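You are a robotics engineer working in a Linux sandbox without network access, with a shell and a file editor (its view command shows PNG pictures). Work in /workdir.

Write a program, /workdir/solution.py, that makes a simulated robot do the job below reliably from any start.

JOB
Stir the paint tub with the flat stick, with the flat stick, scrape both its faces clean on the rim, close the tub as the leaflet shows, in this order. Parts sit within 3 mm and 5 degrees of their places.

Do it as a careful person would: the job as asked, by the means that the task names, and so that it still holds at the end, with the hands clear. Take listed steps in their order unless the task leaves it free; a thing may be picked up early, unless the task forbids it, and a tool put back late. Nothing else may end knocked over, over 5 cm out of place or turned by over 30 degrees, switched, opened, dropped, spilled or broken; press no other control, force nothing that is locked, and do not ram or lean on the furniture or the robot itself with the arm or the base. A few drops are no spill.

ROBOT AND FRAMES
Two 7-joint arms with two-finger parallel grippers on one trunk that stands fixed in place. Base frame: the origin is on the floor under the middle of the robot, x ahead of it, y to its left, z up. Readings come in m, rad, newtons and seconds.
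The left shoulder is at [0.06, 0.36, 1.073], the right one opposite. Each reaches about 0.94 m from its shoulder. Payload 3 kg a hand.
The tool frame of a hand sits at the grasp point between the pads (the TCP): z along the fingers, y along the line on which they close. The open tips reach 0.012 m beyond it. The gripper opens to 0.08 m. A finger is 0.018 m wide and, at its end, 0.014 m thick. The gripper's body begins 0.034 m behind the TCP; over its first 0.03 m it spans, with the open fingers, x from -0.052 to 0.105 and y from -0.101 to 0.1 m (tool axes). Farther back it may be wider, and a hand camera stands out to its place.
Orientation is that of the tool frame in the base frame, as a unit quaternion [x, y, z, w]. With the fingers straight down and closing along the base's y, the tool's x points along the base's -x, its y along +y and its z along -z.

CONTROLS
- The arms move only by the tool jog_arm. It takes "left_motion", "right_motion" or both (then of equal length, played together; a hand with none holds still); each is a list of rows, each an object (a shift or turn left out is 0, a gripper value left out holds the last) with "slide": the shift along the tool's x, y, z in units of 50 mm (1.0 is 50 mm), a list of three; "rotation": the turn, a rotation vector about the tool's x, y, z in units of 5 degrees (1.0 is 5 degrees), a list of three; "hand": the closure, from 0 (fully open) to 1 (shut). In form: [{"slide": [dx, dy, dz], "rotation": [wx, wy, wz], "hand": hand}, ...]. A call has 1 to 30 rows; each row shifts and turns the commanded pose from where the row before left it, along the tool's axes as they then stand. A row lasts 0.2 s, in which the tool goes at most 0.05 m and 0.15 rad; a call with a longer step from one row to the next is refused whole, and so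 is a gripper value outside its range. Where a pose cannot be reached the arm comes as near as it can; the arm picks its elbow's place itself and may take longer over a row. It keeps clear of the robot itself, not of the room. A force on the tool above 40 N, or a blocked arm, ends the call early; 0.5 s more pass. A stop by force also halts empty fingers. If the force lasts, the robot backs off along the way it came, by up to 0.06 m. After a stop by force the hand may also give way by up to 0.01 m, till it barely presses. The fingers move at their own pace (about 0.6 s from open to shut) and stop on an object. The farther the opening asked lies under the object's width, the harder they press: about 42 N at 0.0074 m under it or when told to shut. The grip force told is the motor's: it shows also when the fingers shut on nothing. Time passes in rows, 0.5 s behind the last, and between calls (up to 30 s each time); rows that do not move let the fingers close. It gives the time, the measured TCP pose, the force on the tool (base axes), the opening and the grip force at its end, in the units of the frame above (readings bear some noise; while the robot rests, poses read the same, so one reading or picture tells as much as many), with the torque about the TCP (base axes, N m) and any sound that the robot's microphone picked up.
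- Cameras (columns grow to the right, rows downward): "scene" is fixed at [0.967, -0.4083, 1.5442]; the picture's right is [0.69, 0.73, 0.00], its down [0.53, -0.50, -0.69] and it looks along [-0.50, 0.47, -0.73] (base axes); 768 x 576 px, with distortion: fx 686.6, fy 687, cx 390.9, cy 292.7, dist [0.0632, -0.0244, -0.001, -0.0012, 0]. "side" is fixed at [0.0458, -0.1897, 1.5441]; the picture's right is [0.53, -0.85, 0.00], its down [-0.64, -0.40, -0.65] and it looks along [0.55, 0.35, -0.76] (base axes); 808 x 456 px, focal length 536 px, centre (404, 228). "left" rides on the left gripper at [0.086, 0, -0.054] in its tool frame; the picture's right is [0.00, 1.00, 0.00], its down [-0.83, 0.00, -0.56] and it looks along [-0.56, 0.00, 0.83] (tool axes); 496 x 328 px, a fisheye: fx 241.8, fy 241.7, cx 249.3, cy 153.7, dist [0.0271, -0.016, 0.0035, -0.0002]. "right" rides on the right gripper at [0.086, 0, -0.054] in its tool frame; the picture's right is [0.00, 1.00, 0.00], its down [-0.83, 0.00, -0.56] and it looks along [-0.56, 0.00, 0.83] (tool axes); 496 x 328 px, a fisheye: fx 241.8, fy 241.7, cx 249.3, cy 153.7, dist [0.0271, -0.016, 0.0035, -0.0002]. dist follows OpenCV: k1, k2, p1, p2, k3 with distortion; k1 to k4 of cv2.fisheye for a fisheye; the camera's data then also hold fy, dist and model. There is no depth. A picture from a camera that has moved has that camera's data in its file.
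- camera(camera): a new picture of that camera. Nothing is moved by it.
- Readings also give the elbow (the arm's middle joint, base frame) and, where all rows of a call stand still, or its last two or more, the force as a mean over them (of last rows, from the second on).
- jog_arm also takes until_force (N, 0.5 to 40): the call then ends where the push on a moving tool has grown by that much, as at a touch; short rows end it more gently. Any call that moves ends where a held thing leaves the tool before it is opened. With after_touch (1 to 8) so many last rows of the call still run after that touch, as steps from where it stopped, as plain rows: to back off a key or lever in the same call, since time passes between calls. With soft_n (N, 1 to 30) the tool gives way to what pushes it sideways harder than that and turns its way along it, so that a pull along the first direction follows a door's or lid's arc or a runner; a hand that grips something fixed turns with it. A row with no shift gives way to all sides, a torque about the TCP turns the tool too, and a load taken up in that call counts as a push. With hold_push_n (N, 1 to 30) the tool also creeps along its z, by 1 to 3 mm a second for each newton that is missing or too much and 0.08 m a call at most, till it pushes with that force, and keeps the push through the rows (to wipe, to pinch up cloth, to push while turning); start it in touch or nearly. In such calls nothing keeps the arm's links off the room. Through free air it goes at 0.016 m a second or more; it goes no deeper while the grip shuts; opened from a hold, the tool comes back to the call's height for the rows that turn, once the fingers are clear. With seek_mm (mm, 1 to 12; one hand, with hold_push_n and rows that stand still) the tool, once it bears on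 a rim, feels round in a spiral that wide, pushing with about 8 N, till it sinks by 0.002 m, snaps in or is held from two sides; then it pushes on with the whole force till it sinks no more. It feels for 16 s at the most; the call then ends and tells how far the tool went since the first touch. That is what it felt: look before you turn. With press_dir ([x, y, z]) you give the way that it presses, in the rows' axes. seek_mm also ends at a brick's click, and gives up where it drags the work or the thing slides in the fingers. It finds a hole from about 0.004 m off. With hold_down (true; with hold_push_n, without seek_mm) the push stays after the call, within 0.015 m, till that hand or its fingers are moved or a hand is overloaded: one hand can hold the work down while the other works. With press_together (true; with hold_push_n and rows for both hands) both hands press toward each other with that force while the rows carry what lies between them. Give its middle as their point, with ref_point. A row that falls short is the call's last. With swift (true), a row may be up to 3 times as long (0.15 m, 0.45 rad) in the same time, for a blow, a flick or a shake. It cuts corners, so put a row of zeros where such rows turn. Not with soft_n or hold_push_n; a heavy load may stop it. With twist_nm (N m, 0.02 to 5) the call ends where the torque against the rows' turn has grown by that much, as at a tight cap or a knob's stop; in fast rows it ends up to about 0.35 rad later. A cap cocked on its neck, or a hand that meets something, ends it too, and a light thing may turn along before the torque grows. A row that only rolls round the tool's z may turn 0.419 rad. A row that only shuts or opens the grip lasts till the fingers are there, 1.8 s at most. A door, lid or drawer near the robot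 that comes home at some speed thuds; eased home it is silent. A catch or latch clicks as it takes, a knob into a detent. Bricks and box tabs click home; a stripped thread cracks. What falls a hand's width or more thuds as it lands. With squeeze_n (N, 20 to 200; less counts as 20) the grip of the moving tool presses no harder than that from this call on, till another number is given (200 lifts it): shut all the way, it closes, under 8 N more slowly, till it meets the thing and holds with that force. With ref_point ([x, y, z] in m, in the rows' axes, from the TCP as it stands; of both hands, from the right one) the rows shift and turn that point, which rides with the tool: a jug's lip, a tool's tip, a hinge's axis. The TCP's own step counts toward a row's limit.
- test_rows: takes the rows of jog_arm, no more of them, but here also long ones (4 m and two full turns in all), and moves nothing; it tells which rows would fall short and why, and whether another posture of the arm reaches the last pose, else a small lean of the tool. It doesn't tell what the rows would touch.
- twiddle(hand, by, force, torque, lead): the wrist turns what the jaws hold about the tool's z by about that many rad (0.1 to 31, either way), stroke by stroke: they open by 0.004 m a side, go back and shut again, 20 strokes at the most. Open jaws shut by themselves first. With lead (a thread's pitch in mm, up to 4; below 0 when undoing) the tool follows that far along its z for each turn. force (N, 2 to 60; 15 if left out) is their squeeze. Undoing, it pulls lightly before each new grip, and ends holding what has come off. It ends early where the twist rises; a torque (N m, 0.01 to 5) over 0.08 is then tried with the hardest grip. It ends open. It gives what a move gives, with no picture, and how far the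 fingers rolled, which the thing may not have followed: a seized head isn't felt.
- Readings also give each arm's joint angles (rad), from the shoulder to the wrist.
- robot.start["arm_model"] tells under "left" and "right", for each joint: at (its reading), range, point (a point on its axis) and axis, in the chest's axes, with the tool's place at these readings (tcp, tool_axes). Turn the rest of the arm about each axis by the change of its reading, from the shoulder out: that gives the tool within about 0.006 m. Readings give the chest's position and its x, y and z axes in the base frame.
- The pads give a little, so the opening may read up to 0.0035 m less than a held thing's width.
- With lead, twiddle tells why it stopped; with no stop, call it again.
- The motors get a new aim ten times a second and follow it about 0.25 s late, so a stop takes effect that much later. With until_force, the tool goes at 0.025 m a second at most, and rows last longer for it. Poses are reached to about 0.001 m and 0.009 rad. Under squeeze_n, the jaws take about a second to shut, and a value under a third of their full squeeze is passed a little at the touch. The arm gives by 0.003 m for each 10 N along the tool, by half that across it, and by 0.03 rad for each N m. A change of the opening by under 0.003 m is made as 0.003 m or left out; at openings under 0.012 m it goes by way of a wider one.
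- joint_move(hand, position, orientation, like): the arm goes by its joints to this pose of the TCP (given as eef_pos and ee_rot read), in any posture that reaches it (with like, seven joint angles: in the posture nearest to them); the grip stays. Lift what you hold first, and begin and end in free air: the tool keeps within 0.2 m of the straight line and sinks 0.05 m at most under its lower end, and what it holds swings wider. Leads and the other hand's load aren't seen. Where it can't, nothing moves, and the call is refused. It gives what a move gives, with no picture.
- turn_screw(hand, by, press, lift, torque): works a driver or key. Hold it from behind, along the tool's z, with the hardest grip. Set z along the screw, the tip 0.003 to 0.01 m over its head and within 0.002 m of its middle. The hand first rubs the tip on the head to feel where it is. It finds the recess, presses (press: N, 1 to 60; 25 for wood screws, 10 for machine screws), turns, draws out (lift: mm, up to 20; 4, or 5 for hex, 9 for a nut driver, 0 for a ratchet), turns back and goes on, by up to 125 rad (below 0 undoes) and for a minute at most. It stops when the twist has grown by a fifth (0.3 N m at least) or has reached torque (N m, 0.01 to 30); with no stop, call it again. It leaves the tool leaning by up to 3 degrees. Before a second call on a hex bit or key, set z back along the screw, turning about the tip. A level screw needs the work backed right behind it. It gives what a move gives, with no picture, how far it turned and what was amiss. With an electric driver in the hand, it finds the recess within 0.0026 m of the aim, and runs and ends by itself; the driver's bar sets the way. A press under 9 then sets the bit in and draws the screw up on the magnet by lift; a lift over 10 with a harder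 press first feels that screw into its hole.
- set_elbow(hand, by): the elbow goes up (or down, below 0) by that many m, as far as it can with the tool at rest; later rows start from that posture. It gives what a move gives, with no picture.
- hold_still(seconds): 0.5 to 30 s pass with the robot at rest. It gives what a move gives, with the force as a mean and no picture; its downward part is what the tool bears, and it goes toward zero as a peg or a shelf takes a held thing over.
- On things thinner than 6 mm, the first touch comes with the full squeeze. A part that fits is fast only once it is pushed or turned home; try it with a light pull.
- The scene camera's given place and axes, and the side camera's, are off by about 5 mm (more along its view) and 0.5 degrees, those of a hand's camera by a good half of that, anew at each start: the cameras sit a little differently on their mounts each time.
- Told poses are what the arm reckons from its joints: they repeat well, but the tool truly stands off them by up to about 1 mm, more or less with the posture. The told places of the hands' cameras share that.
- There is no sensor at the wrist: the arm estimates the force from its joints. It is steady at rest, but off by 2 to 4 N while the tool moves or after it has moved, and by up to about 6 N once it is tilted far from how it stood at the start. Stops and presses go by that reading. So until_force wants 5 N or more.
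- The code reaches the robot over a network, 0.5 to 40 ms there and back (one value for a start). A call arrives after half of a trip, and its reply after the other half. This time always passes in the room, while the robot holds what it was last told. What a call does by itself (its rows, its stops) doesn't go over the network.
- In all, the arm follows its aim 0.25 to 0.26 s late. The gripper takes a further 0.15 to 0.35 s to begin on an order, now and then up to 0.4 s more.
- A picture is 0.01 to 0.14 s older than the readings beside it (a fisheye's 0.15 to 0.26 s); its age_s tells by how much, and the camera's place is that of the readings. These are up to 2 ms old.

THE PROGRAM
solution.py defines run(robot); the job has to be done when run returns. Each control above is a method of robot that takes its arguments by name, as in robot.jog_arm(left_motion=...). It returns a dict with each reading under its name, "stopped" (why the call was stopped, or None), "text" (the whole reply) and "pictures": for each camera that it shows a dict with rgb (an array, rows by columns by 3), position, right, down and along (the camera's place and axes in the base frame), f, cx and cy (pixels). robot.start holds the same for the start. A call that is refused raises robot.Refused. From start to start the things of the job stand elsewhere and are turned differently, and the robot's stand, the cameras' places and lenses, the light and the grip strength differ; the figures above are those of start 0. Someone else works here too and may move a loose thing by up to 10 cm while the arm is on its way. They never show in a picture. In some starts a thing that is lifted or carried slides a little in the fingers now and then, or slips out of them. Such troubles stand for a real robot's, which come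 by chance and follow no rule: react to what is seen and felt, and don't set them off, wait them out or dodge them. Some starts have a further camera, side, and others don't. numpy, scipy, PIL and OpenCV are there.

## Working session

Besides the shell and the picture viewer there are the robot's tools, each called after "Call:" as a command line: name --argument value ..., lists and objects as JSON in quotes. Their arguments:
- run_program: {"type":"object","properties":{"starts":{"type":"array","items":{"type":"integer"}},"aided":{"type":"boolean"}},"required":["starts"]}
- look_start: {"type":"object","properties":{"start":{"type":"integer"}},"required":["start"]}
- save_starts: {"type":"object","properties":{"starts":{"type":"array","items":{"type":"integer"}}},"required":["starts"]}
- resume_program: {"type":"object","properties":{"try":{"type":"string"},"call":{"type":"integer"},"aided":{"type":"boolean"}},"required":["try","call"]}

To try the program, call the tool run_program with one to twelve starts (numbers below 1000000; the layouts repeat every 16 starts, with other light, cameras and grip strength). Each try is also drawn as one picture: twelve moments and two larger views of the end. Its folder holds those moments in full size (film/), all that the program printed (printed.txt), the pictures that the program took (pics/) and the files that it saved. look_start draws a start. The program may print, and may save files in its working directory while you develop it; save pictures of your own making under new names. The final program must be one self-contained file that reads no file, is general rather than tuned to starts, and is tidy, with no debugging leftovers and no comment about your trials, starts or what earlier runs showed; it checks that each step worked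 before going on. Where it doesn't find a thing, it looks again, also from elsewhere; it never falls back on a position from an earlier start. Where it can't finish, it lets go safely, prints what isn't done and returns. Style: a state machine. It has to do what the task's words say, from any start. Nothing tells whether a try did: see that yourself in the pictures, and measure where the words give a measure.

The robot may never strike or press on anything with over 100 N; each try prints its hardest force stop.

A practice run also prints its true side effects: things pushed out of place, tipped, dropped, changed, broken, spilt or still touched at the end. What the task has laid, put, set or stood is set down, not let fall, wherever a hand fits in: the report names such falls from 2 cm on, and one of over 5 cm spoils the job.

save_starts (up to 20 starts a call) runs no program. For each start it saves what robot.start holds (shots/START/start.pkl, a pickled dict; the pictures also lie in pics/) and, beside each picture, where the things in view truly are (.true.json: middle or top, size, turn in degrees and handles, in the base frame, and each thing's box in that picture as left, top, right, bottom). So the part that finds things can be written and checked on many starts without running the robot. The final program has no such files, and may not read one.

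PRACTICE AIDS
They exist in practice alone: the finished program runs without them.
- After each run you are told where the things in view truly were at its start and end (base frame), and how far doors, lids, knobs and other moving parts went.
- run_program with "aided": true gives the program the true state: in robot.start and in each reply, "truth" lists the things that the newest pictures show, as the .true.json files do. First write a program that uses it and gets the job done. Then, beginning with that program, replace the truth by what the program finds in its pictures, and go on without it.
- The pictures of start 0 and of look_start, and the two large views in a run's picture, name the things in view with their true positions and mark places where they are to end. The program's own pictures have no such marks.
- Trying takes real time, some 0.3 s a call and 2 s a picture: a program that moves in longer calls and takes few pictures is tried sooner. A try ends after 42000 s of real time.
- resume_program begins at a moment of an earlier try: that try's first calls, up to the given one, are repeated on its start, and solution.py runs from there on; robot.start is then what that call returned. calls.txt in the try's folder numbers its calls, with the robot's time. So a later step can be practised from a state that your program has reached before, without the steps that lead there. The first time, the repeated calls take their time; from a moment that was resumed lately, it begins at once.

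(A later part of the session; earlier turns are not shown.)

```bash
cd /workdir && cat src/50_hand.py src/60_fit.py src/62_find.py
```

```text
# ---------------------------------------------------------------- moving a hand

OPEN = 0.08


class Hand:
    """One arm with its gripper and camera."""

    def __init__(self, robot, side, world, readings):
        self.robot, self.side, self.world, self.readings = robot, side, world, readings
        self.arm = Arm(robot.start["arm_model"][side], np.array(robot.start["chest position"]))
        self.aim = self.pose
        self.mount = inv(self.pose) @ camera_pose(robot.start["pictures"][side])
        self.camera_error = pose()
        self.other = None
        self.rest = self.arm.solve(frame([0.3, 0.39 * np.sign(self.arm.shoulder[1]), 1.25], -Z, Y)[None],
                                   [[0, -0.95, 0, 2.4, 0, 1.7, 0]])[0][0]
        self.load = None
        self.in_hand = None
        self.grip = 0.0
        self.opening = OPEN
        self.random = np.random.default_rng(0)

    def read(self, name):
        return np.array(self.readings[f"{self.side}_{name}"], float)

    @property
    def pose(self):
        return pose(self.read("eef_pos"), Rotation.from_quat(self.read("ee_rot")).as_matrix())

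    @property
    def joints(self):
        return self.read("joint angles")

    @property
    def width(self):
        return float(self.read("width"))

    @property
    def station(self):
        """The posture that the other arm has to reckon with: an empty hand is parked while that one works."""
        return self.joints if self.load else self.rest

    def call(self, control, **arguments):
        reply = getattr(self.robot, control)(**arguments)
        self.readings.update(reply)
        return reply

    # -- clearance

    def body(self, q):
        """Balls of the whole arm in these postures, with what the hand holds."""
        local = [HAND_BALLS, finger_balls(self.opening)]
        if self.load:
            local.append(place_balls(self.in_hand, cover(self.load)))
        return np.concatenate([self.arm.arm_balls(q), place_balls(self.arm.forward(q), np.vstack(local))], 1)

    def gap_to_robot(self, spheres, posture):
        """Distance from the other arm in that posture and from the mast between the two."""
        arm = self.other.arm
        hand = apply(arm.forward(posture)[0], -0.07 * Z[None])[0]
        other = np.vstack([arm.arm_balls(posture)[0], place_balls(arm.forward(posture)[0], HAND_BALLS[-4:]),
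                           [*hand, 0.115], [*arm.shoulder, 0.12]])
        d = np.linalg.norm(spheres[..., None, :3] - other[:, :3], axis=-1) - other[:, 3]
        mast = np.hypot(spheres[..., 0], spheres[..., 1]) - 0.08
        return (np.minimum(d.min(-1), mast) - spheres[..., 3]).min(-1)

    def follow(self, ways, start=None):
        """For each way (a row of poses): the best posture to begin in, and the room (m) that it leaves."""
        seeds = [self.arm.seeds(way[0]) if start is None else [start] for way in ways]
        owner = np.repeat(np.arange(len(ways)), [len(s) for s in seeds])
        q, ok = self.arm.solve(ways[owner, 0], np.vstack(seeds))
        first, room = q, np.where(ok, 1.0, -1.0)
        for k in range(ways.shape[1]):
            live = np.flatnonzero(room > 0)
            if not len(live):
                break
            q = q.copy()
            q[live], ok = self.arm.solve(ways[owner[live], k], q[live], 12)
            links = self.arm.arm_balls(q[live])
            wrist = place_balls(ways[owner[live], k], HAND_BALLS[-4:])
            room[live] = np.minimum.reduce([
                room[live], np.where(ok, 1, -1), 0.1 * self.arm.slack(q[live]), self.world.gap(links) - 0.01,
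                self.gap_to_robot(np.concatenate([links, wrist], 1), self.other.station) - 0.03])
        ease = np.minimum(room, 0.035) - 0.004 * np.abs(first[:, 2]) - 0.001 * np.abs(first[:, 6] - self.joints[6])
        best = [max(np.flatnonzero(owner == i), key=lambda j: ease[j] - (room[j] <= 0)) for i in range(len(ways))]
        return first[best], room[best]

    def rate(self, ways, opening, touching=(), start=None, bias=0.0):
        """A cost for each way, infinite where it cannot be taken, and the posture to begin it in."""
        body = place_balls(ways, HAND_BALLS)
        fingers = place_balls(ways, finger_balls(np.reshape(opening, (-1, 1))))
        gap = np.minimum(self.world.gap_to_things(body), self.world.gap_to_things(fingers, touching)).min(1)
        gap = np.minimum(gap, 2 * self.world.gap_to_table(body).min(1))
        rough = 3 * np.maximum(1 - gap / 0.018, 0) ** 2 + bias
        free = np.flatnonzero((gap > 0.003) & (self.world.gap_to_table(fingers).min(1) > 0))
        free = free[np.argsort(rough[free])[:1200]]
        cost, q = np.full(len(ways), np.inf), np.zeros((len(ways), 7))
        if len(free):
            q[free], room = self.follow(ways[free], start)
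            strain = 3 * np.maximum(1 - room / 0.03, 0) ** 2 + 0.02 * np.abs(q[free, 6] - self.joints[6])
            cost[free] = np.where(room > 0.002, rough[free] + strain, np.inf)
        return cost, q

    # -- moves

    def jog(self, rows, **options):
        return self.call("jog_arm", **{f"{self.side}_motion": rows}, **options)

    def send(self, way, step, turn=0.12, **options):
        """Commands straight moves through these poses. Gives the last reply."""
        poses = divide([self.aim, *way], step, turn)
        for i in range(0, len(poses), 30):
            chunk = [self.aim] + poses[i:i + 30]
            steps = [inv(A) @ B for A, B in zip(chunk, chunk[1:])]
            reply = self.jog([{"slide": (D[:3, 3] / 0.05).tolist(),
                               "rotation": (rotvec(D[:3, :3]) / (5 * DEG)).tolist()} for D in steps], **options)
            if reply["stopped"] or "out of reach" in reply["text"]:
                self.aim = min(divide(chunk, 0.0002, 0.002), key=lambda T: np.dot(apart(T, self.pose), [1, 0.1]))
                if apart(self.aim, self.pose)[0] > 0.003:
                    self.aim = self.pose
                break
            self.aim = chunk[-1]
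        return reply

    def glide(self, *way, step=0.025, turn=0.12):
        """Straight moves through free air. Raises Trouble where the arm is stopped or falls short."""
        for _ in range(2):
            reply = self.send(way, step, turn)
            if reply["stopped"]:
                raise Trouble(f"the {self.side} hand was stopped: {reply['stopped']}")
            distance, turned = apart(self.pose, way[-1])
            if distance < 0.004 and turned < 0.04:
                return
            self.aim, way = self.pose, way[-1:]
        raise Trouble(f"the {self.side} hand fell short by {distance:.3f} m")

    def feel(self, goal, force, step=0.004):
        """A slow straight move that ends at a touch. Tells whether there was one."""
        reply = self.send([goal], step, until_force=force)
        if self.load and not self.holds():
            raise Trouble(f"the {self.load} has left the {self.side} hand")
        return bool(reply["stopped"])

    def holds(self):
        return self.load is not None and self.width > max(self.grip - 0.004, 0.0008)

    def settle(self, goal, within=0.0006):
        """Trims the aim until the hand really stands at the goal."""
        for _ in range(3):
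            error = goal[:3, 3] - self.pose[:3, 3]
            if norm(error) < within:
                return
            self.send([shifted(self.aim, 0.7 * error)], 0.01)

    def jaws(self, opening, **options):
        self.opening = opening
        return self.jog([{"hand": float(1 - opening / OPEN)}], **options)

    def route_room(self, routes):
        """Clearance of routes in joint space (each a row of postures), apart from their very ends."""
        s = np.linspace(0, 1, 13)[:, None]
        legs = routes[:, :-1, None] * (1 - s) + routes[:, 1:, None] * s
        q = legs.reshape(-1, 7)
        spheres = self.body(q)
        gap = np.minimum(self.world.gap(spheres, skip=(self.load,)),
                         self.gap_to_robot(spheres[:, spheres[0, :, 3] > 0.03], self.other.joints) - 0.02)
        tool = self.arm.forward(q)[:, :3, 3]
        gap = np.minimum(gap, np.linalg.norm(tool[:, :2] - self.arm.shoulder[:2], axis=1) - 0.18)
        gap = gap.reshape(len(routes), -1)
        ends = np.minimum(gap[:, :1], gap[:, -1:])
        return (gap - np.clip(ends - 0.004, 0.002, 0.03)).min(1)

    def travel(self, goal, q):
        """Through free air to the goal, arriving in the posture q."""
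        start = self.joints
        route = np.array([start, q])
        if self.route_room(route[None])[0] < 0:
            route = self.detour(start, q)
        for a, b in zip(route, route[1:]):
            n = math.ceil(max(np.abs(b - a)[:6].max() / 0.9, abs(b[6] - a[6]) / 2.5, 0.01))
            for k in range(1, n + 1):
                via = a + (b - a) * k / n
                T = goal if np.allclose(via, q) else self.arm.forward(via)[0]
                try:
                    reply = self.call("joint_move", hand=self.side, position=T[:3, 3].tolist(),
                                      orientation=Rotation.from_matrix(T[:3, :3]).as_quat().tolist(),
                                      like=via.tolist())
                except self.robot.Refused as refusal:
                    raise Trouble(f"no way for the {self.side} arm: {refusal}") from None
                self.aim = self.pose if reply["stopped"] else T
                if reply["stopped"]:
                    raise Trouble(f"the {self.side} arm was stopped: {reply['stopped']}")

    def detour(self, start, end):
        ends = np.array([start, end])
        for spread in (0.0, 0.1, 0.2, 0.35, 0.5):
            lifts = np.array([[0.0, 0.04, 0.08, 0.14, 0.2, 0.28]]).T * Z
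            raised = [self.arm.solve(np.array([shifted(T, d) for d in lifts]), np.tile(q, (6, 1)))[0]
                      for T, q in zip(self.arm.forward(ends), ends)]
            routes = np.array([[start, a, (a + b) / 2, b, end] for a in raised[0] for b in raised[1]])
            routes[:, 2] = np.clip(routes[:, 2] + self.random.normal(0, spread, (len(routes), 7)),
                                   self.arm.low + 0.05, self.arm.high - 0.05)
            routes = routes[self.route_room(routes) >= 0]
            if len(routes):
                route = routes[np.linalg.norm(np.diff(routes, axis=1), axis=2).sum(1).argmin()]
                if not spread:
                    route = np.delete(route, 2, 0)
                return route[np.r_[True, np.abs(np.diff(route, axis=0)).max(1) > 1e-3]]
        raise Trouble(f"no clear way for the {self.side} arm")

    def go(self, goals, bias=0.0):
        """Through free air to the easiest of the goals. Gives its index, or None where none can be reached."""
        cost, q = self.rate(goals[:, None], self.opening, bias=bias)
        cost += 0.05 * np.abs(q - self.joints).sum(1)
        best = cost.argmin()
        if not np.isfinite(cost[best]):
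            return None
        self.other.park()
        self.travel(goals[best], q[best])
        return best

    def park(self):
        goal = self.arm.forward(self.rest)[0]
        if not self.load and apart(self.pose, goal)[0] > 0.02:
            self.travel(goal, self.rest)

    def look(self):
        return View(self.robot.camera(camera=self.side)["pictures"][self.side], self)
# ---------------------------------------------------------------- matching outlines to pictures

# How far a pose may be off: the spread of shifts (m) along the axes and of turns (rad) about them.
# The turns go round the pivot, a point in the thing's own frame.
Give = namedtuple("Give", "axes pivot spread")


def size_of(name):
    kind = kind_of(name)
    return max(SLABS[kind][1].max() / 2 if kind in SLABS else 0, PROFILES[kind][:, 1].max() if kind in PROFILES else 0)


def edge_peaks(view, points, tangents, reach):
    """The edges near points of an outline: their offsets across it (px) and their clearness, from 0 to 1."""
    across, along = view.pixel_steps(points, tangents)
    steps = np.arange(-reach - 1, reach + 1.1, 0.5)
    probes = points[:, None] + steps[:, None] * across[:, None]
    colours = sum(view.sample(view.rgb, probes + side * along[:, None]) for side in (-1, 0, 1)) / 3
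    change = np.linalg.norm(colours[:, 2:] - colours[:, :-2], axis=-1)
    before, here, after = change[:, :-2], change[:, 1:-1], change[:, 2:]
    offsets = steps[2:-2] + 0.25 * (before - after) / np.minimum(before - 2 * here + after, -1e-6)
    noise = 6 + 0.03 * colours[:, 2:-2].sum(-1)
    peak = (here >= before) & (here > after)
    return np.where(peak, offsets, 99), peak * here ** 2 / (here ** 2 + noise ** 2), across


def lever(points, across, axes, pivot):
    """How far (px) points move across their outline for each shift along the axes and turn about them."""
    gradient = across / (across ** 2).sum(-1, keepdims=True)
    return np.hstack([gradient @ axes, np.cross(points - pivot, gradient) @ axes])


def moved(T, give, change):
    R = rot(change[..., 3:] @ give.axes.T) @ T[..., :3, :3]
    return pose(T[..., :3, 3] + (T[..., :3, :3] - R) @ give.pivot + change[..., :3] @ give.axes.T, R)


def refine(world, views, poses, gives, cameras=(), reaches=(4, 3, 2)):
    """Moves things (poses and gives by name), and the listed hands' cameras, till outlines lie on the edges seen."""
    poses, names = dict(poses), list(poses)
    spread = np.concatenate([gives[name].spread for name in names] + [[0.003] * 3 + [0.006] * 3] * len(cameras))
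    total = np.zeros(len(spread))
    for reach in reaches:
        rows = []
        for view, (k, name) in itertools.product(views, enumerate(names)):
            T, give = poses[name], gives[name]
            spacing = max(2.5 * norm(T[:3, 3] - view.eye) / view.focal[0], size_of(name) / 16)
            points, tangents, seen = (a[0] for a in outline(name, T[None], view.eye, spacing))
            seen &= world.in_sight(view, points, name)
            if seen.any():
                offsets, clearness, across = edge_peaks(view, points[seen], tangents[seen], reach)
                J = np.zeros((len(offsets), len(spread)))
                J[:, 6 * k:6 * k + 6] = lever(points[seen], across, give.axes, apply(T, give.pivot[None]))
                if view.hand in cameras:
                    c = 6 * (len(names) + cameras.index(view.hand))
                    J[:, c:c + 6] = -lever(points[seen], across, view.pose[:3, :3], view.eye)
                rows.append((J * spread, offsets, clearness))
        if not rows:
            break
        J, offsets, clearness = (np.vstack(parts) for parts in zip(*rows))
        change, each = np.zeros(len(spread)), np.arange(len(J))
        for width in reach * np.array([0.7, 0.7, 0.5, 0.5, 0.35, 0.35]):
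            merit = clearness ** 2 * np.exp(-0.5 * ((offsets - (J @ change)[:, None]) / width) ** 2)
            best = merit.argmax(1)
            weighted = J.T * merit[each, best]
            change = np.linalg.solve(weighted @ J + np.eye(len(spread)), weighted @ offsets[each, best] - total)
        total += change
        changes = (change * spread).reshape(-1, 6)
        for name, step in zip(names, changes):
            poses[name] = moved(poses[name], gives[name], step)
        for hand, step in zip(cameras, changes[len(names):]):
            hand.camera_error = hand.camera_error @ pose(step[:3], rot(step[3:]))
    return poses


def match(world, views, name, poses, blur=0.0):
    """For each pose of a thing: how well (up to 1) the views show edges along its outline, give or take blur (m)."""
    merit, shown = np.zeros(len(poses)), np.zeros(len(poses))
    for view in views:
        pixels = max(blur * view.focal[0] / norm(middle_of(name, poses).mean(0) - view.eye), 1)
        points, tangents, own = outline(name, poses, view.eye, size_of(name) / (3 if len(poses) > 20 else 8))
        seen = own & world.in_sight(view, points, name)
        if seen.any():
            image = cv2.GaussianBlur(view.tone, (0, 0), 0.7 * pixels)
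            across, along = (((view.sample(image, points[seen] + 1.2 * pixels * step)
                               - view.sample(image, points[seen] - 1.2 * pixels * step)) ** 2).sum(-1)
                             for step in view.pixel_steps(points[seen], tangents[seen]))
            value = np.zeros(seen.shape)
            value[seen] = (across - along) / (across + along + 0.012)
            merit += value.sum(1) / own.sum(1)
            shown += seen.sum(1) / own.sum(1)
    return merit / (shown + 0.1 * len(views))


def fit(world, views, name, guesses, give, blurs=(0.003, 0.002), leaders=3):
    """The pose near one of the guesses that suits the views best, and how well it does."""
    random, poses = np.random.default_rng(0), np.array(guesses)
    for blur in blurs:
        scores = np.concatenate([match(world, views, name, some, blur) for some in np.array_split(poses, 1 + len(poses) // 600)])
        poses = poses[np.argsort(-scores)[:leaders]]
        tries = moved(poses[:, None], give, random.normal(0, blur / blurs[0], (len(poses), 160 // len(poses), 6)) * give.spread)
        tries[:, 0] = poses
        scores = match(world, views, name, tries.reshape(-1, 4, 4), blur).reshape(tries.shape[:2])
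        poses = tries[np.arange(len(poses)), scores.argmax(1)]
    poses = np.array([refine(world, views, {name: T}, {name: give})[name] for T in poses])
    scores = match(world, views, name, poses)
    return poses[scores.argmax()], scores.max()


# ---------------------------------------------------------------- searching the table

CELL = 0.003
TABLE_TOP = np.stack(np.meshgrid(np.arange(0.2, 0.99, CELL), np.arange(-0.28, 0.36, CELL), TABLE, indexing="ij"), -1)[:, :, 0]
RING_COLOURS = {"purple ring": (-0.19, 0.43, 0.4), "green ring": (-0.36, -0.44, -0.21), "yellow ring": (0.2, 0.22, -0.68)}

# How a thing stands out: the height at which to look, the radii between which it lies and those between which
# its surroundings lie (mm), and the step in colour from them to it.
MARKS = {
    "tub": (41, (0, 40), (75, 90), (-0.13, 0.8, 0.67)),
    "stick": (175, (0, 6), (22, 32), (0.07, 0.2, -0.31)),
    "lid": (9, (25, 48), (60, 70), (0.5, 0.03, -0.05)),
    **{name: (9, (18, 24), (31, 38), step) for name, step in RING_COLOURS.items()},
    "spout": (22, (0, 12), (36, 45), (-0.92, 0.04, 0.0)),
    "cap": (9, (0, 5), (18, 26), (0.2, 0.92, -0.08)),
    "sieve": (28, (0, 6), (10, 15), (-0.5, 0.02, 0.0)),
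}


def band_means(colours, seen, radii, sectors):
    """For each sector of the band between two radii round each cell: the mean colour, or nan if too little is seen."""
    n = math.ceil(radii[1] / CELL)
    x, y = np.mgrid[-n:n + 1, -n:n + 1] * CELL
    band = (np.hypot(x, y) >= radii[0]) & (np.hypot(x, y) <= radii[1])
    means = []
    for k in range(sectors):
        kernel = (band & (np.arctan2(x, y) * sectors // (2 * math.pi) % sectors == k)).astype(np.float32)
        count = cv2.filter2D(seen, -1, kernel)[..., None]
        means.append(cv2.filter2D(colours * seen[..., None], -1, kernel) / np.where(count > 0.4 * kernel.sum(), count, np.nan))
    return np.array(means)


def likely_spots(world, views, name):
    """Points at which most views show the thing's colour against its surroundings on every side."""
    height, own, around, step = MARKS[name]
    points, likeness = TABLE_TOP + mm(height) * Z, []
    for view in views:
        seen, colours = world.in_sight(view, points, name).astype(np.float32), view.sample(view.colour, points)
        contrast = band_means(colours, seen, mm(own), 1) - band_means(colours, seen, mm(around), 4)
        along = contrast @ step / np.dot(step, step)
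        aside = np.linalg.norm(contrast - along[..., None] * step, axis=-1) / norm(step)
        likeness.append(np.sort(np.clip(along - 0.7 * aside, 0, 1), 0)[:2].mean(0))
    mean = ndimage.gaussian_filter(np.nansum(likeness, 0) / (np.isfinite(likeness).sum(0) + 1), 0.7)
    mean[world.gap_to_things(np.pad(TABLE_TOP, ((0, 0), (0, 0), (0, 1)))[:, :, None], skip=(name,)) < 0.002] = 0
    peaks = (mean == ndimage.maximum_filter(mean, 9)) & (mean > max(0.6 * mean.max(), 0.15))
    return points[peaks][np.argsort(-mean[peaks])[:5]]


def grid_round(point, reach, step):
    offsets = np.arange(-reach, reach + step / 2, step)
    return point + np.array([[x, y, 0] for x in offsets for y in offsets])


def guesses_for(world, name, spot):
    """Groups of poses in which a thing may stand or lie, with its colour showing at the spot."""
    turns = np.arange(0, 360, 15) * DEG
    if name == "leaflet":
        yield [pose([x, y, TABLE], rot(Z * yaw * DEG)) for x in np.arange(0.36, 0.8, 0.02)
               for y in np.arange(0.14, 0.44, 0.012) for yaw in range(-24, 25, 4)]
    elif name == "glass" and "stick" in world.things:
        yield pose(grid_round(np.r_[apply(world.things["stick"], 0.04 * Z[None])[0, :2], TABLE], 0.016, 0.004))
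    elif name == "glass":
        yield pose(grid_round(world.things[name][:3, 3], 0.12, 0.008))
    elif name == "tub":
        yield [pose([*spot[:2], TABLE + TUB_FLOOR], rot(Z * yaw * DEG)) for yaw in range(-45, 45, 5)]
    elif name == "stick":
        axes = [Z + math.tan(lean * DEG) * heading(yaw) for yaw in turns for lean in (13, 19)]
        yield [frame(spot - (spot[2] - TABLE - GLASS_FLOOR) * axis, axis, axis - Z) for axis in axes]
    else:
        for tilt, height in RESTS[kind_of(name)]:
            for yaw in turns if math.sin(tilt) > 0.1 else [0]:
                P = pose(height * Z, rot(Z * yaw) @ rot(Y * tilt))
                yield [shifted(P, np.r_[(point - middle_of(name, P))[:2], TABLE]) for point in grid_round(spot, 0.006, 0.003)]


def resting(name, shift=0.003, turn=0.15):
    """How far the pose of a thing that rests on the table or in the glass may be off."""
    if name == "leaflet":
        return Give(np.eye(3), 0 * Z, np.array([2 * shift, 2 * shift, 0, 0, 0, turn / 8]))
    if name == "stick":
        return Give(np.eye(3), 0.15 * Z, np.array([shift, shift, shift / 4, turn / 5, turn / 5, turn]))
    return Give(np.eye(3), bulk_of(name), np.array([shift, shift, 0, 0, 0, turn / 4 if name == "tub" else turn]))


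def search(world, views, name, spots=None):
    """The pose in which the views show a thing best (at one of the spots, if given), and how well."""
    if spots is None:
        spots = likely_spots(world, views, name) if name in MARKS else [None]
    groups = [np.array(group) for spot in spots for group in guesses_for(world, name, spot)]
    if not groups:
        return None, 0.0
    if name not in MARKS:
        return fit(world, views, name, groups[0], resting(name), (0.007, 0.004, 0.003), 8)
    if kind_of(name) not in RESTS:
        return fit(world, views, name, np.concatenate(groups), resting(name), leaders=8)
    groups = np.array(groups)
    scores = np.concatenate([match(world, views, name, some.reshape(-1, 4, 4), 0.002)
                             for some in np.array_split(groups, len(spots))])
    best = groups[np.arange(len(groups)), scores.reshape(len(groups), -1).argmax(1)]
    return fit(world, views, name, best, resting(name, 0.002), (0.002,), 8)


def ring_in_leaflet(world, views):
    """The name of the ring whose colour the leaflet's drawings show."""
    plane, corners, _ = SLABS["leaflet"]
    sheet = np.array([[x, y, 0] for x in np.linspace(*corners[:2, 0], 140) for y in np.linspace(*corners[1:3, 1], 100)])
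    points, tints = apply(world.things["leaflet"] @ plane, sheet), [np.zeros((1, 2))]
    for view in views:
        tint = view.sample(view.colour, points)[world.in_sight(view, points, "leaflet", 0.006), 1:]
        if len(tint) > 500:
            tints.append(tint - np.median(tint, 0))
    tints = np.vstack(tints)
    return max(RING_COLOURS, key=lambda name: (
        (unit(tints) @ unit(RING_COLOURS[name][1:]) > 0.96) & (np.linalg.norm(tints, axis=1) > 0.35)).sum())


def hollowness(view, P):
    """How much darker than its rim the middle of the cap's foot looks, if the cap lies at P; 0 if that is not in view."""
    if unit(view.eye - P[:3, 3]) @ P[:3, 2] > -0.35:
        return 0.0
    circle = heading(np.arange(0, 360, 15) * DEG)
    rim, middle = (view.sample(view.colour, apply(P, np.vstack([r * circle for r in radii])))[:, 0]
                   for radii in ([0.0068], [0.0015, 0.003]))
    return float(np.median(rim) - np.percentile(middle, 30))


def pale_share(world, view):
    """The share of the paint's surface that pale spots cover. Glare, being a long band, does not count."""
    middle = world.things["tub"][:3, 3] + PAINT_LEVEL * Z
    points = grid_round(middle, 0.045, 0.001).reshape(91, 91, 3)
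    pale = -view.sample(view.colour, points)[..., 1]
    lines = [np.ones((31, 1)), np.ones((1, 31)), np.eye(23), np.eye(23)[::-1]]
    spots = pale - np.max([ndimage.grey_opening(pale, footprint=line) for line in lines], 0) > 0.35
    seen = (np.linalg.norm(points - middle, axis=-1) < 0.034) & world.in_sight(view, points, "tub", 0.003)
    return spots[seen].sum() / (seen.sum() + 100)


def wet_share(view, S):
    """The share of the stick's lower part, on the side that the view shows, that has the wet paint's bluish red."""
    points = apply(S, np.array([[x, 0, z] for x in np.linspace(-0.007, 0.007, 5) for z in np.arange(0.008, 0.078, 0.002)]))
    _, redness, blueness = view.sample(view.colour, points[view.shows(points)]).T
    return float(np.mean(blueness > 0.66 * redness))
```

```bash
cd /workdir && cat src/70_plan.py src/80_job.py
```

```text
# ---------------------------------------------------------------- choosing grasps and ways

Part = namedtuple("Part", "grip width seat entry clicks skew")
# grip: height of the grasp over the part's foot; width: across it; seat: height of the foot over the tub's
# floor once fitted; entry: how far over the seat the part can first touch; skew: how far the jaws may stand
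# askew to fetch it, lying, out of a tight spot. In the order of the leaflet.
PARTS = {
    "lid": Part(0.027, 0.035, 0.072, 0.009, True, 0.0),
    "ring": Part(0.0132, 0.048, 0.0825, 0.031, False, 0.0),
    "sieve": Part(0.034, 0.03, 0.091, 0.023, False, 20 * DEG),
    "spout": Part(0.0135, 0.041, 0.101, 0.013, True, 31 * DEG),
    "cap": Part(0.0145, 0.017, 0.137, 0.016, True, 90 * DEG),
}
JAW_ROOM = 0.014
BACK = pose([0, 0, -0.05])
LIFT = 0.07 * Z
STICK_GRIP, STICK_OPENING = 0.182, 0.036
STIR_RADIUS, STIR_CLEARANCE = 0.026, 0.01
SCRAPE_LEAN, SCRAPE_RADIUS, LONG_STROKE, SHORT_STROKE = 42 * DEG, 0.049, 0.09, 0.052

Take = namedtuple("Take", "cost hand grasp opening posture")


def square_grasp(name, lean):
    """The tool, in the part's frame, when it holds the part by its sides at this lean from its axis."""
    return frame(PARTS[name].grip * Z, -Z, Y) @ spin(np.multiply.outer(lean, Y))


def rate_grasps(hand, name, places, G, opening, bias):
    """A Take for each pair of a place of the part and a tool pose, which is raised till the fingers clear the table."""
    opening = np.broadcast_to(opening, len(G))
    rise = np.maximum(0.0015 - World.gap_to_table(place_balls(G, finger_balls(opening))), 0)
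    up = Z - G[:, :3, 1] * G[:, 2:3, 1]
    G = shifted(G, up * (rise / np.maximum(up[:, 2], 0.1))[:, None])
    local = inv(places) @ G
    palm = place_balls(local, HAND_BALLS)
    fits = (distance_to(name, pose(), palm[..., :3]) - palm[..., 3]).min(1) > 0.004
    sound = np.flatnonzero(fits & (rise < 0.009) & (G[:, 2, 2] < -0.5) & (np.abs(G[:, 2, 1]) < 0.45))
    bias = bias + 4 * np.abs(G[:, 2, 1])
    cost, q = np.full(len(G), np.inf), np.zeros((len(G), 7))
    if len(sound):
        ways = np.stack([G @ BACK, G, shifted(G, LIFT)], 1)[sound]
        cost[sound], q[sound] = hand.rate(ways, opening[sound], bias=bias[sound])
    return [Take(c, hand, *rest) for c, *rest in zip(cost, local, opening, q)]


def cheapest(takes):
    return min((take for take in takes if take and np.isfinite(take.cost)), key=lambda take: take.cost, default=None)


def turned(P, step):
    """The pose P turned all round the vertical through its origin."""
    return np.array([pose(P[:3, 3], rot(Z * a * DEG) @ P[:3, :3]) for a in range(0, 360, step)])


def seat_of(world, name):
    return pose(world.things["tub"][:3, 3] + PARTS[name].seat * Z)


def plan_placing(hand, name, places, in_hand, touching=()):
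    """For each place: the cost and the posture for bringing the held part there and leaving it."""
    T = places @ inv(in_hand)
    ways = np.stack([shifted(T, LIFT), shifted(T, 0.002 * Z), T @ BACK], 1)
    return hand.rate(ways, PARTS[name].width + JAW_ROOM, touching)


def plan_fitting(hand, name, in_hand):
    """Cost, pose of the part and posture for bringing the held part to its seat."""
    places = turned(seat_of(hand.world, name), 15)
    cost, q = plan_placing(hand, name, places, in_hand, ("tub", *PARTS))
    best = cost.argmin()
    return cost[best], places[best], q[best]


def plan_direct(hands, name, places):
    """For each place of the part: the best grasp from which it can be fitted, or None."""
    tilt = angle(places[0][:3, 2], Z)
    leans = [a for a in np.arange(-90, 91, 10) * DEG if abs(abs(a) - tilt) < 61 * DEG]
    options = [[] for _ in places]
    for hand in hands:
        after = {a: plan_fitting(hand, name, inv(square_grasp(name, a)))[0] + 0.8 * a ** 2 for a in leans}
        grid = [(i, a, turn) for i in range(len(places)) for a in leans if np.isfinite(after[a])
                for turn in np.arange(0, 360, 15) * DEG]
        if grid:
            index, lean, turn = map(np.array, zip(*grid))
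            G = places[index] @ spin(np.outer(turn, Z)) @ square_grasp(name, lean)
            bias = np.array([after[a] for a in lean])
            for i, take in zip(index, rate_grasps(hand, name, places[index], G, PARTS[name].width + JAW_ROOM, bias)):
                options[i].append(take)
    return [cheapest(found) for found in options]


def loose_takes(hands, name, P):
    """Grasps, square or askew, that are good enough to carry the part to another place on the table."""
    part = PARTS[name]
    yaw, roll, lean, along = (a.ravel() for a in np.meshgrid(
        np.arange(0, 360, 10) * DEG, np.arange(-24, 25, 8) * DEG, np.arange(-50, 51, 10) * DEG, [-0.004, 0, 0.004]))
    R = (rot(np.outer(yaw + yaw_of(P), Z)) @ frame(0 * Z, -Z, Y)[:3, :3]
         @ rot(np.outer(roll, X)) @ rot(np.outer(lean, Y)))
    skew = np.arcsin(np.minimum(np.abs(R[:, :, 1] @ P[:3, 2]), 1))
    keep = skew <= part.skew + 1e-3
    G = pose(P[:3, 3] + np.outer(part.grip + along, P[:3, 2]), R)[keep]
    opening = part.width + JAW_ROOM + 0.006 * np.sin(skew[keep]) + 0.004 * np.sin(2 * skew[keep])
    bias = 1.5 * np.sin(2 * skew[keep]) + 0.4 * lean[keep] ** 2 + 40 * np.abs(along[keep])
    takes = [take for hand in hands for take in rate_grasps(hand, name, P, G, opening, bias)]
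    return sorted((take for take in takes if np.isfinite(take.cost)), key=lambda take: take.cost)


def free_spots(world):
    """Roomy places on the table; whatever lies between two things that stood on it is on it too."""
    spots = np.unique(np.round([a + s * (b - a) for a, b in itertools.combinations(world.footholds, 2)
                                for s in np.linspace(0, 1, 7)], 2), axis=0)
    room = np.minimum(world.gap_to_things(np.array([[[x, y, TABLE + 0.03, 0.0]] for x, y in spots])), 0.1)
    chosen = []
    for k in np.argsort(0.25 * np.maximum(spots[:, 0] - 0.6, 0) - room):
        if room[k] > 0.04 and len(chosen) < 6 and all(norm(spots[k] - spot) > 0.07 for spot in chosen):
            chosen.append(spots[k])
    return chosen


def handy_places(world, hands, name, P):
    """Places on the table from which the part, now lying as at P, can be taken and fitted; with their costs."""
    tilt, height = RESTS[name][0] if P[2, 2] < 0.9 else (0.0, 0.0)
    places = [Q for x, y in free_spots(world) for Q in turned(pose([x, y, TABLE + height], rot(Y * tilt)), 30)]
    takes = plan_direct(hands, name, np.array(places)) if places else []
    return sorted([(take.cost, Q) for take, Q in zip(takes, places) if take], key=lambda item: item[0])[:30]


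def plan_laying(hand, name, in_hand, handy):
    """Cost, pose of the part and posture for laying the held part down at one of the handy places."""
    if not handy:
        return np.inf, None, None
    after, places = map(np.array, zip(*handy))
    cost, q = plan_placing(hand, name, places, in_hand)
    best = (cost + after).argmin()
    return cost[best] + after[best], places[best], q[best]


def plan_take(world, hands, name, P):
    """The best grasp of a part, and handy places for it if it has to be laid down and taken anew."""
    direct = plan_direct(hands, name, P[None])[0]
    if direct and direct.cost < 3:
        return direct, None
    handy, staged = handy_places(world, hands, name, P), None
    for take in loose_takes(hands, name, P)[:60]:
        if staged is None or take.cost + 2 < staged.cost:
            laying = plan_laying(take.hand, name, inv(take.grasp), handy)[0]
            staged = cheapest([staged, take._replace(cost=take.cost + laying + 1.5)])
    best = cheapest([direct, staged])
    if best is None:
        raise Trouble(f"no hand can take the {name} where it lies")
    return best, (handy if best is staged else None)


def upright(point, yaw):
    return pose(point, rot(Z * yaw))


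def out_of_vessel(world, S):
    """Poses of the stick from where it leans at S up the middle of its vessel and clear of the rim."""
    vessel = min(("glass", "tub"), key=lambda name: norm((world.things[name] - S)[:2, 3]))
    floor = world.things[vessel][:3, 3]
    raised = upright([*floor[:2], S[2, 3] + 0.02], yaw_of(S))
    return [S, shifted(between(S, raised, 0.15), 0.002 * Z), raised, upright([*floor[:2], TABLE + 0.118], yaw_of(S))]


def over_tub(world, yaw, height=0.112):
    return upright(world.things["tub"][:3, 3] + height * Z, yaw)


def swing(A, B, yaws):
    """Upright poses from A to B while the stick turns from the first yaw to the second."""
    return [upright(A[:3, 3] + s * (B[:3, 3] - A[:3, 3]), yaws[0] + s * (yaws[1] - yaws[0]))
            for s in np.linspace(0, 1, 6)[1:]]


def stir_circle(world, yaw, count):
    middle = over_tub(world, yaw, STIR_CLEARANCE)
    return [shifted(middle, STIR_RADIUS * heading(2 * math.pi * k / count)) for k in range(count)]


def stroke(world, yaw, face, length):
    """Poses of the stick for one scrape: into the tub, near the rim, against it, drawn up past its tip, and away."""
    R = rot(Z * yaw) @ rot(-X * face * SCRAPE_LEAN)
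    outward = face * heading(yaw + math.pi / 2)
    rim = world.things["tub"][:3, 3] + TUB_HEIGHT * Z

    def on_rim(radius, above_tip):
        return pose(rim + radius * outward - above_tip * R[:, 2], R)

    return [on_rim(0.012, 0.01), on_rim(SCRAPE_RADIUS - 0.011, length), on_rim(SCRAPE_RADIUS, length),
            on_rim(SCRAPE_RADIUS, -0.006), shifted(on_rim(0.02, -0.006), 0.015 * Z)]


def plan_stick_work(hand, in_hand, lead, posture, face):
    """The cost and the stick's yaw for stirring (face 0) or for scraping a face (1, -1) after the poses in lead."""
    world, start = hand.world, yaw_of(lead[-1])
    yaws = start + np.arange(-240, 241, 20) * DEG
    ways = np.array([[*lead, *swing(lead[-1], over_tub(world, 0), (start, yaw)),
                      *(stroke(world, yaw, face, LONG_STROKE)[1:4] if face else stir_circle(world, yaw, 4))]
                     for yaw in yaws]) @ inv(in_hand)
    cost = hand.rate(ways, 0.002, start=posture)[0] + 0.1 * np.abs(yaws - start)
    return cost.min(), yaws[cost.argmin()]


def plan_stick(world, hands, S):
    """The best grasp of the stick's top by its faces, with all the work that follows in mind."""
    lead, best = out_of_vessel(world, S), None
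    for lean in np.array([0, 15, 30, 45, 60]) * DEG:
        local = np.array([frame(STICK_GRIP * Z, -Z, side * Y) @ spin(Y * way) for side in (1, -1)
                          for way in {lean, -lean}])
        ways = np.array([[S @ g @ BACK, *(np.array(lead) @ g)] for g in local])
        for hand in hands:
            for cost, q, g in zip(*hand.rate(ways, STICK_OPENING), local):
                for face in (1, -1, 0):
                    if np.isfinite(cost):
                        cost += plan_stick_work(hand, inv(g), lead, q, face)[0] / 2
                best = cheapest([best, Take(cost + 0.8 * lean ** 2, hand, g, STICK_OPENING, q)])
        if best and best.cost < 0.6 + 0.8 * (lean + 15 * DEG) ** 2:
            break
    if best is None:
        raise Trouble("no hand can work the stick from where it stands")
    return best
# ---------------------------------------------------------------- the job

STICK_STEPS = ("stir the paint", "scrape the stick", "put the stick back")
STIR_TURNS = 14
TRIES_A_STEP = 6


class Job:
    """The state machine. Each state is a method that gives the next state, or None at the end."""

    def __init__(self, robot):
        self.world = World()
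        readings = dict(robot.start)
        self.hands = [Hand(robot, side, self.world, readings) for side in ("left", "right")]
        self.hands[0].other, self.hands[1].other = self.hands[::-1]
        self.sight = Sight(self.world, self.hands)
        self.todo = [*STICK_STEPS, *PARTS]
        self.hand = self.hands[0]
        self.handy = None
        self.stick_in_glass = None
        self.tries = 0

    def run(self):
        state = self.survey
        while state:
            try:
                state = state()
            except Trouble as trouble:
                print(trouble)
                self.tries += 1
                state = self.recover if self.tries < TRIES_A_STEP else self.give_up

    def done(self):
        self.todo.pop(0)
        self.tries = 0
        return self.decide

    # -- states: choosing

    def survey(self):
        for hand in self.hands:
            hand.park()
        self.sight.survey()
        return self.decide

    def decide(self):
        if not self.todo:
            return self.finish
        step = self.todo[0]
        if step in PARTS:
            return self.take_part if not self.hand.load else self.lay_part if self.handy else self.fit_part
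        if not self.hand.load:
            return self.take_stick
        return (self.stir, self.scrape, self.put_stick_back)[STICK_STEPS.index(step)]

    # -- states: the stick

    def take_stick(self):
        self.sight.inspect("stick")
        S = self.world.things["stick"]
        with self.world.without("stick"):
            take = plan_stick(self.world, self.hands, S)
        self.grasp("stick", take, 0.002)
        hand, S = self.hand, self.hand.pose @ self.hand.in_hand
        self.stick_in_glass = self.stick_in_glass or (S, self.world.things["glass"][:3, 3])
        self.carry(*out_of_vessel(self.world, S)[1:], step=0.012)
        return self.decide

    def stir(self):
        yaw = self.bring_stick_over_tub(0)
        middle, circle = over_tub(self.world, yaw, STIR_CLEARANCE), stir_circle(self.world, yaw, 14)
        if self.hand.feel(middle @ inv(self.hand.in_hand), 8, 0.005):
            raise Trouble("the stick met something on its way into the paint")
        self.carry(*circle * STIR_TURNS, middle, step=0.03)
        self.carry(over_tub(self.world, yaw), step=0.012)
        if self.sight.paint_streaky(self.hand):
            raise Trouble("the paint is not even yet")
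        return self.done()

    def scrape(self):
        for face, length in ((1, LONG_STROKE), (-1, LONG_STROKE), (1, SHORT_STROKE), (-1, SHORT_STROKE)):
            yaw = self.bring_stick_over_tub(face)
            inside, near, against, past, away = stroke(self.world, yaw, face, length)
            self.carry(inside, near, step=0.012)
            self.carry(against, past, away, step=0.006)
            self.carry(over_tub(self.world, yaw))
        if self.sight.stick_wet(self.hand):
            raise Trouble("the stick is not clean yet")
        return self.done()

    def put_stick_back(self):
        hand, (S, glass) = self.hand, self.stick_in_glass
        self.sight.inspect("glass")
        way = out_of_vessel(self.world, shifted(S, self.world.things["glass"][:3, 3] - glass))[::-1]
        now = hand.pose @ hand.in_hand
        self.carry(*swing(now, way[0], (self.stick_yaw, self.stick_yaw_at_glass)))
        self.sight.check_held(hand)
        if hand.feel(way[1] @ inv(hand.in_hand), 7, 0.005):
            raise Trouble("the stick met something on its way into the glass")
        self.carry(way[2], step=0.005)
        self.release(STICK_OPENING)
        self.sight.check_released(hand, "stick")
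        return self.done()

    # -- states: the parts

    def take_part(self):
        name = self.todo[0]
        self.sight.inspect(name)
        P = self.world.things[name]
        with self.world.without(name):
            take, self.handy = plan_take(self.world, self.hands, name, P)
        self.grasp(name, take, PARTS[name].width)
        self.hand.glide(shifted(self.hand.pose, LIFT), step=0.015)
        return self.decide

    def lay_part(self):
        hand, name = self.hand, self.hand.load
        cost, place, posture = plan_laying(hand, name, hand.in_hand, self.handy)
        if not np.isfinite(cost):
            raise Trouble(f"no place to lay the {name} down")
        hand.travel(shifted(place @ inv(hand.in_hand), LIFT), posture)
        self.carry(shifted(place, 0.015 * Z), step=0.015)
        hand.feel(shifted(place @ inv(hand.in_hand), -0.002 * Z), 5, 0.002)
        self.release(hand.grip + JAW_ROOM)
        self.handy = None
        self.tries += 0.5
        return self.decide

    def fit_part(self):
        hand, name = self.hand, self.hand.load
        part = PARTS[name]
        self.sight.check_held(hand)
        cost, seat, posture = plan_fitting(hand, name, hand.in_hand)
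        if not np.isfinite(cost):
            self.handy = handy_places(self.world, self.hands, name, hand.pose @ hand.in_hand)
            return self.lay_part
        hand.travel(shifted(seat @ inv(hand.in_hand), LIFT), posture)
        for _ in range(2):
            self.sight.check_held(hand)
            seat[:3, 3] = self.sight.find_seat(hand, name)
            self.carry(shifted(seat, (part.entry + 0.006) * Z), step=0.012)
        goal = seat @ inv(hand.in_hand)
        hand.settle(shifted(goal, (part.entry + 0.006) * Z))
        self.lower(goal)
        if part.clicks and not self.press():
            raise Trouble(f"the {name} did not click")
        self.release(hand.grip + JAW_ROOM)
        self.sight.check_released(hand, name)
        return self.done()

    # -- states: trouble and the end

    def recover(self):
        hand = self.hand
        if hand.load and not hand.holds():
            hand.load = self.handy = None
        hand.aim = hand.pose
        if hand.load:
            low = (hand.pose @ hand.in_hand)[2, 3]
            hand.glide(shifted(hand.pose, max(TABLE + (0.118 if hand.load == "stick" else 0.16) - low, 0) * Z), step=0.012)
            return self.decide
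        hand.jaws(max(hand.opening, hand.width + JAW_ROOM))
        hand.glide(hand.pose @ BACK)
        hand.call("hold_still", seconds=3)
        return self.survey

    def finish(self):
        for hand in self.hands:
            hand.park()
        print("The paint is stirred, the stick is scraped and the tub is closed.")

    def give_up(self):
        print("Not done:", ", ".join(step if step in STICK_STEPS else f"fit the {step}" for step in self.todo))

    # -- shared moves

    def carry(self, *places, step=0.025):
        """Moves the held thing through these poses."""
        self.hand.glide(*(np.array(places) @ inv(self.hand.in_hand)), step=step)

    def grasp(self, name, take, width):
        hand = self.hand = take.hand
        planned = self.world.things[name]
        hand.other.park()
        hand.jaws(take.opening)
        hand.travel(planned @ take.grasp @ BACK, take.posture)
        for standoff in (pose([0, 0, -0.025]), pose()):
            self.sight.find_again(hand, name)
            distance, turn = apart(planned, self.world.things[name])
            if distance > 0.008 or turn > 15 * DEG:
                raise Trouble(f"the {name} is not where it was")
            G = self.world.things[name] @ take.grasp
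            if hand.feel(G @ standoff, 8, 0.005):
                raise Trouble(f"the {hand.side} hand met something on its way to the {name}")
        hand.settle(G)
        hand.jaws(0)
        if not 0.4 * width < hand.width < width + 0.012:
            hand.jaws(take.opening)
            raise Trouble(f"the {hand.side} hand did not get the {name}")
        P = self.world.things.pop(name)
        hand.load, hand.grip, hand.opening, hand.in_hand = name, hand.width, hand.width, inv(hand.pose) @ P
        if name == "stick":
            self.stick_yaw = self.stick_yaw_at_glass = yaw_of(P)

    def release(self, opening):
        hand = self.hand
        self.world.things[hand.load] = hand.pose @ hand.in_hand
        hand.load = None
        hand.jaws(opening)
        hand.glide(hand.aim @ BACK, step=0.012)

    def bring_stick_over_tub(self, face):
        hand = self.hand
        self.sight.check_held(hand)
        now = hand.pose @ hand.in_hand
        cost, yaw = plan_stick_work(hand, hand.in_hand, [now], hand.joints, face)
        if not np.isfinite(cost):
            raise Trouble("the stick cannot be worked from this grasp")
        self.carry(*swing(now, over_tub(self.world, 0), (yaw_of(now), yaw)))
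        self.stick_yaw += yaw - yaw_of(now)
        return yaw

    def lower(self, goal):
        """Lets the held part down onto its seat, feeling for the way in where it comes to rest too high."""
        hand = self.hand
        deep = shifted(hand.aim, (goal[2, 3] - hand.pose[2, 3] - 0.003) * Z)
        hand.feel(deep, 8, 0.003)
        if hand.pose[2, 3] - goal[2, 3] > 0.003:
            down = hand.aim[:3, :3].T @ -Z
            hand.jog([{}] * 5, hold_push_n=8, seek_mm=4, press_dir=down.tolist())
            hand.aim = hand.pose
            hand.feel(shifted(hand.pose, (goal[2, 3] - hand.pose[2, 3] - 0.003) * Z), 8, 0.003)
        if hand.pose[2, 3] - goal[2, 3] > 0.003:
            raise Trouble(f"the {hand.load} does not go down to its seat")

    def press(self):
        """Pushes the held part straight down, harder and harder, till it clicks. Tells whether it did."""
        hand = self.hand
        unloaded = hand.read("force")[2]
        for _ in range(9):
            clicked = "heard" in hand.send([shifted(hand.aim, -0.003 * Z)], 0.0015)["text"]
            if clicked or hand.read("force")[2] - unloaded > 30:
                break
        hand.send([shifted(hand.pose, -0.001 * Z)], 0.004)
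        return clicked


def run(robot):
    Job(robot).run()
```

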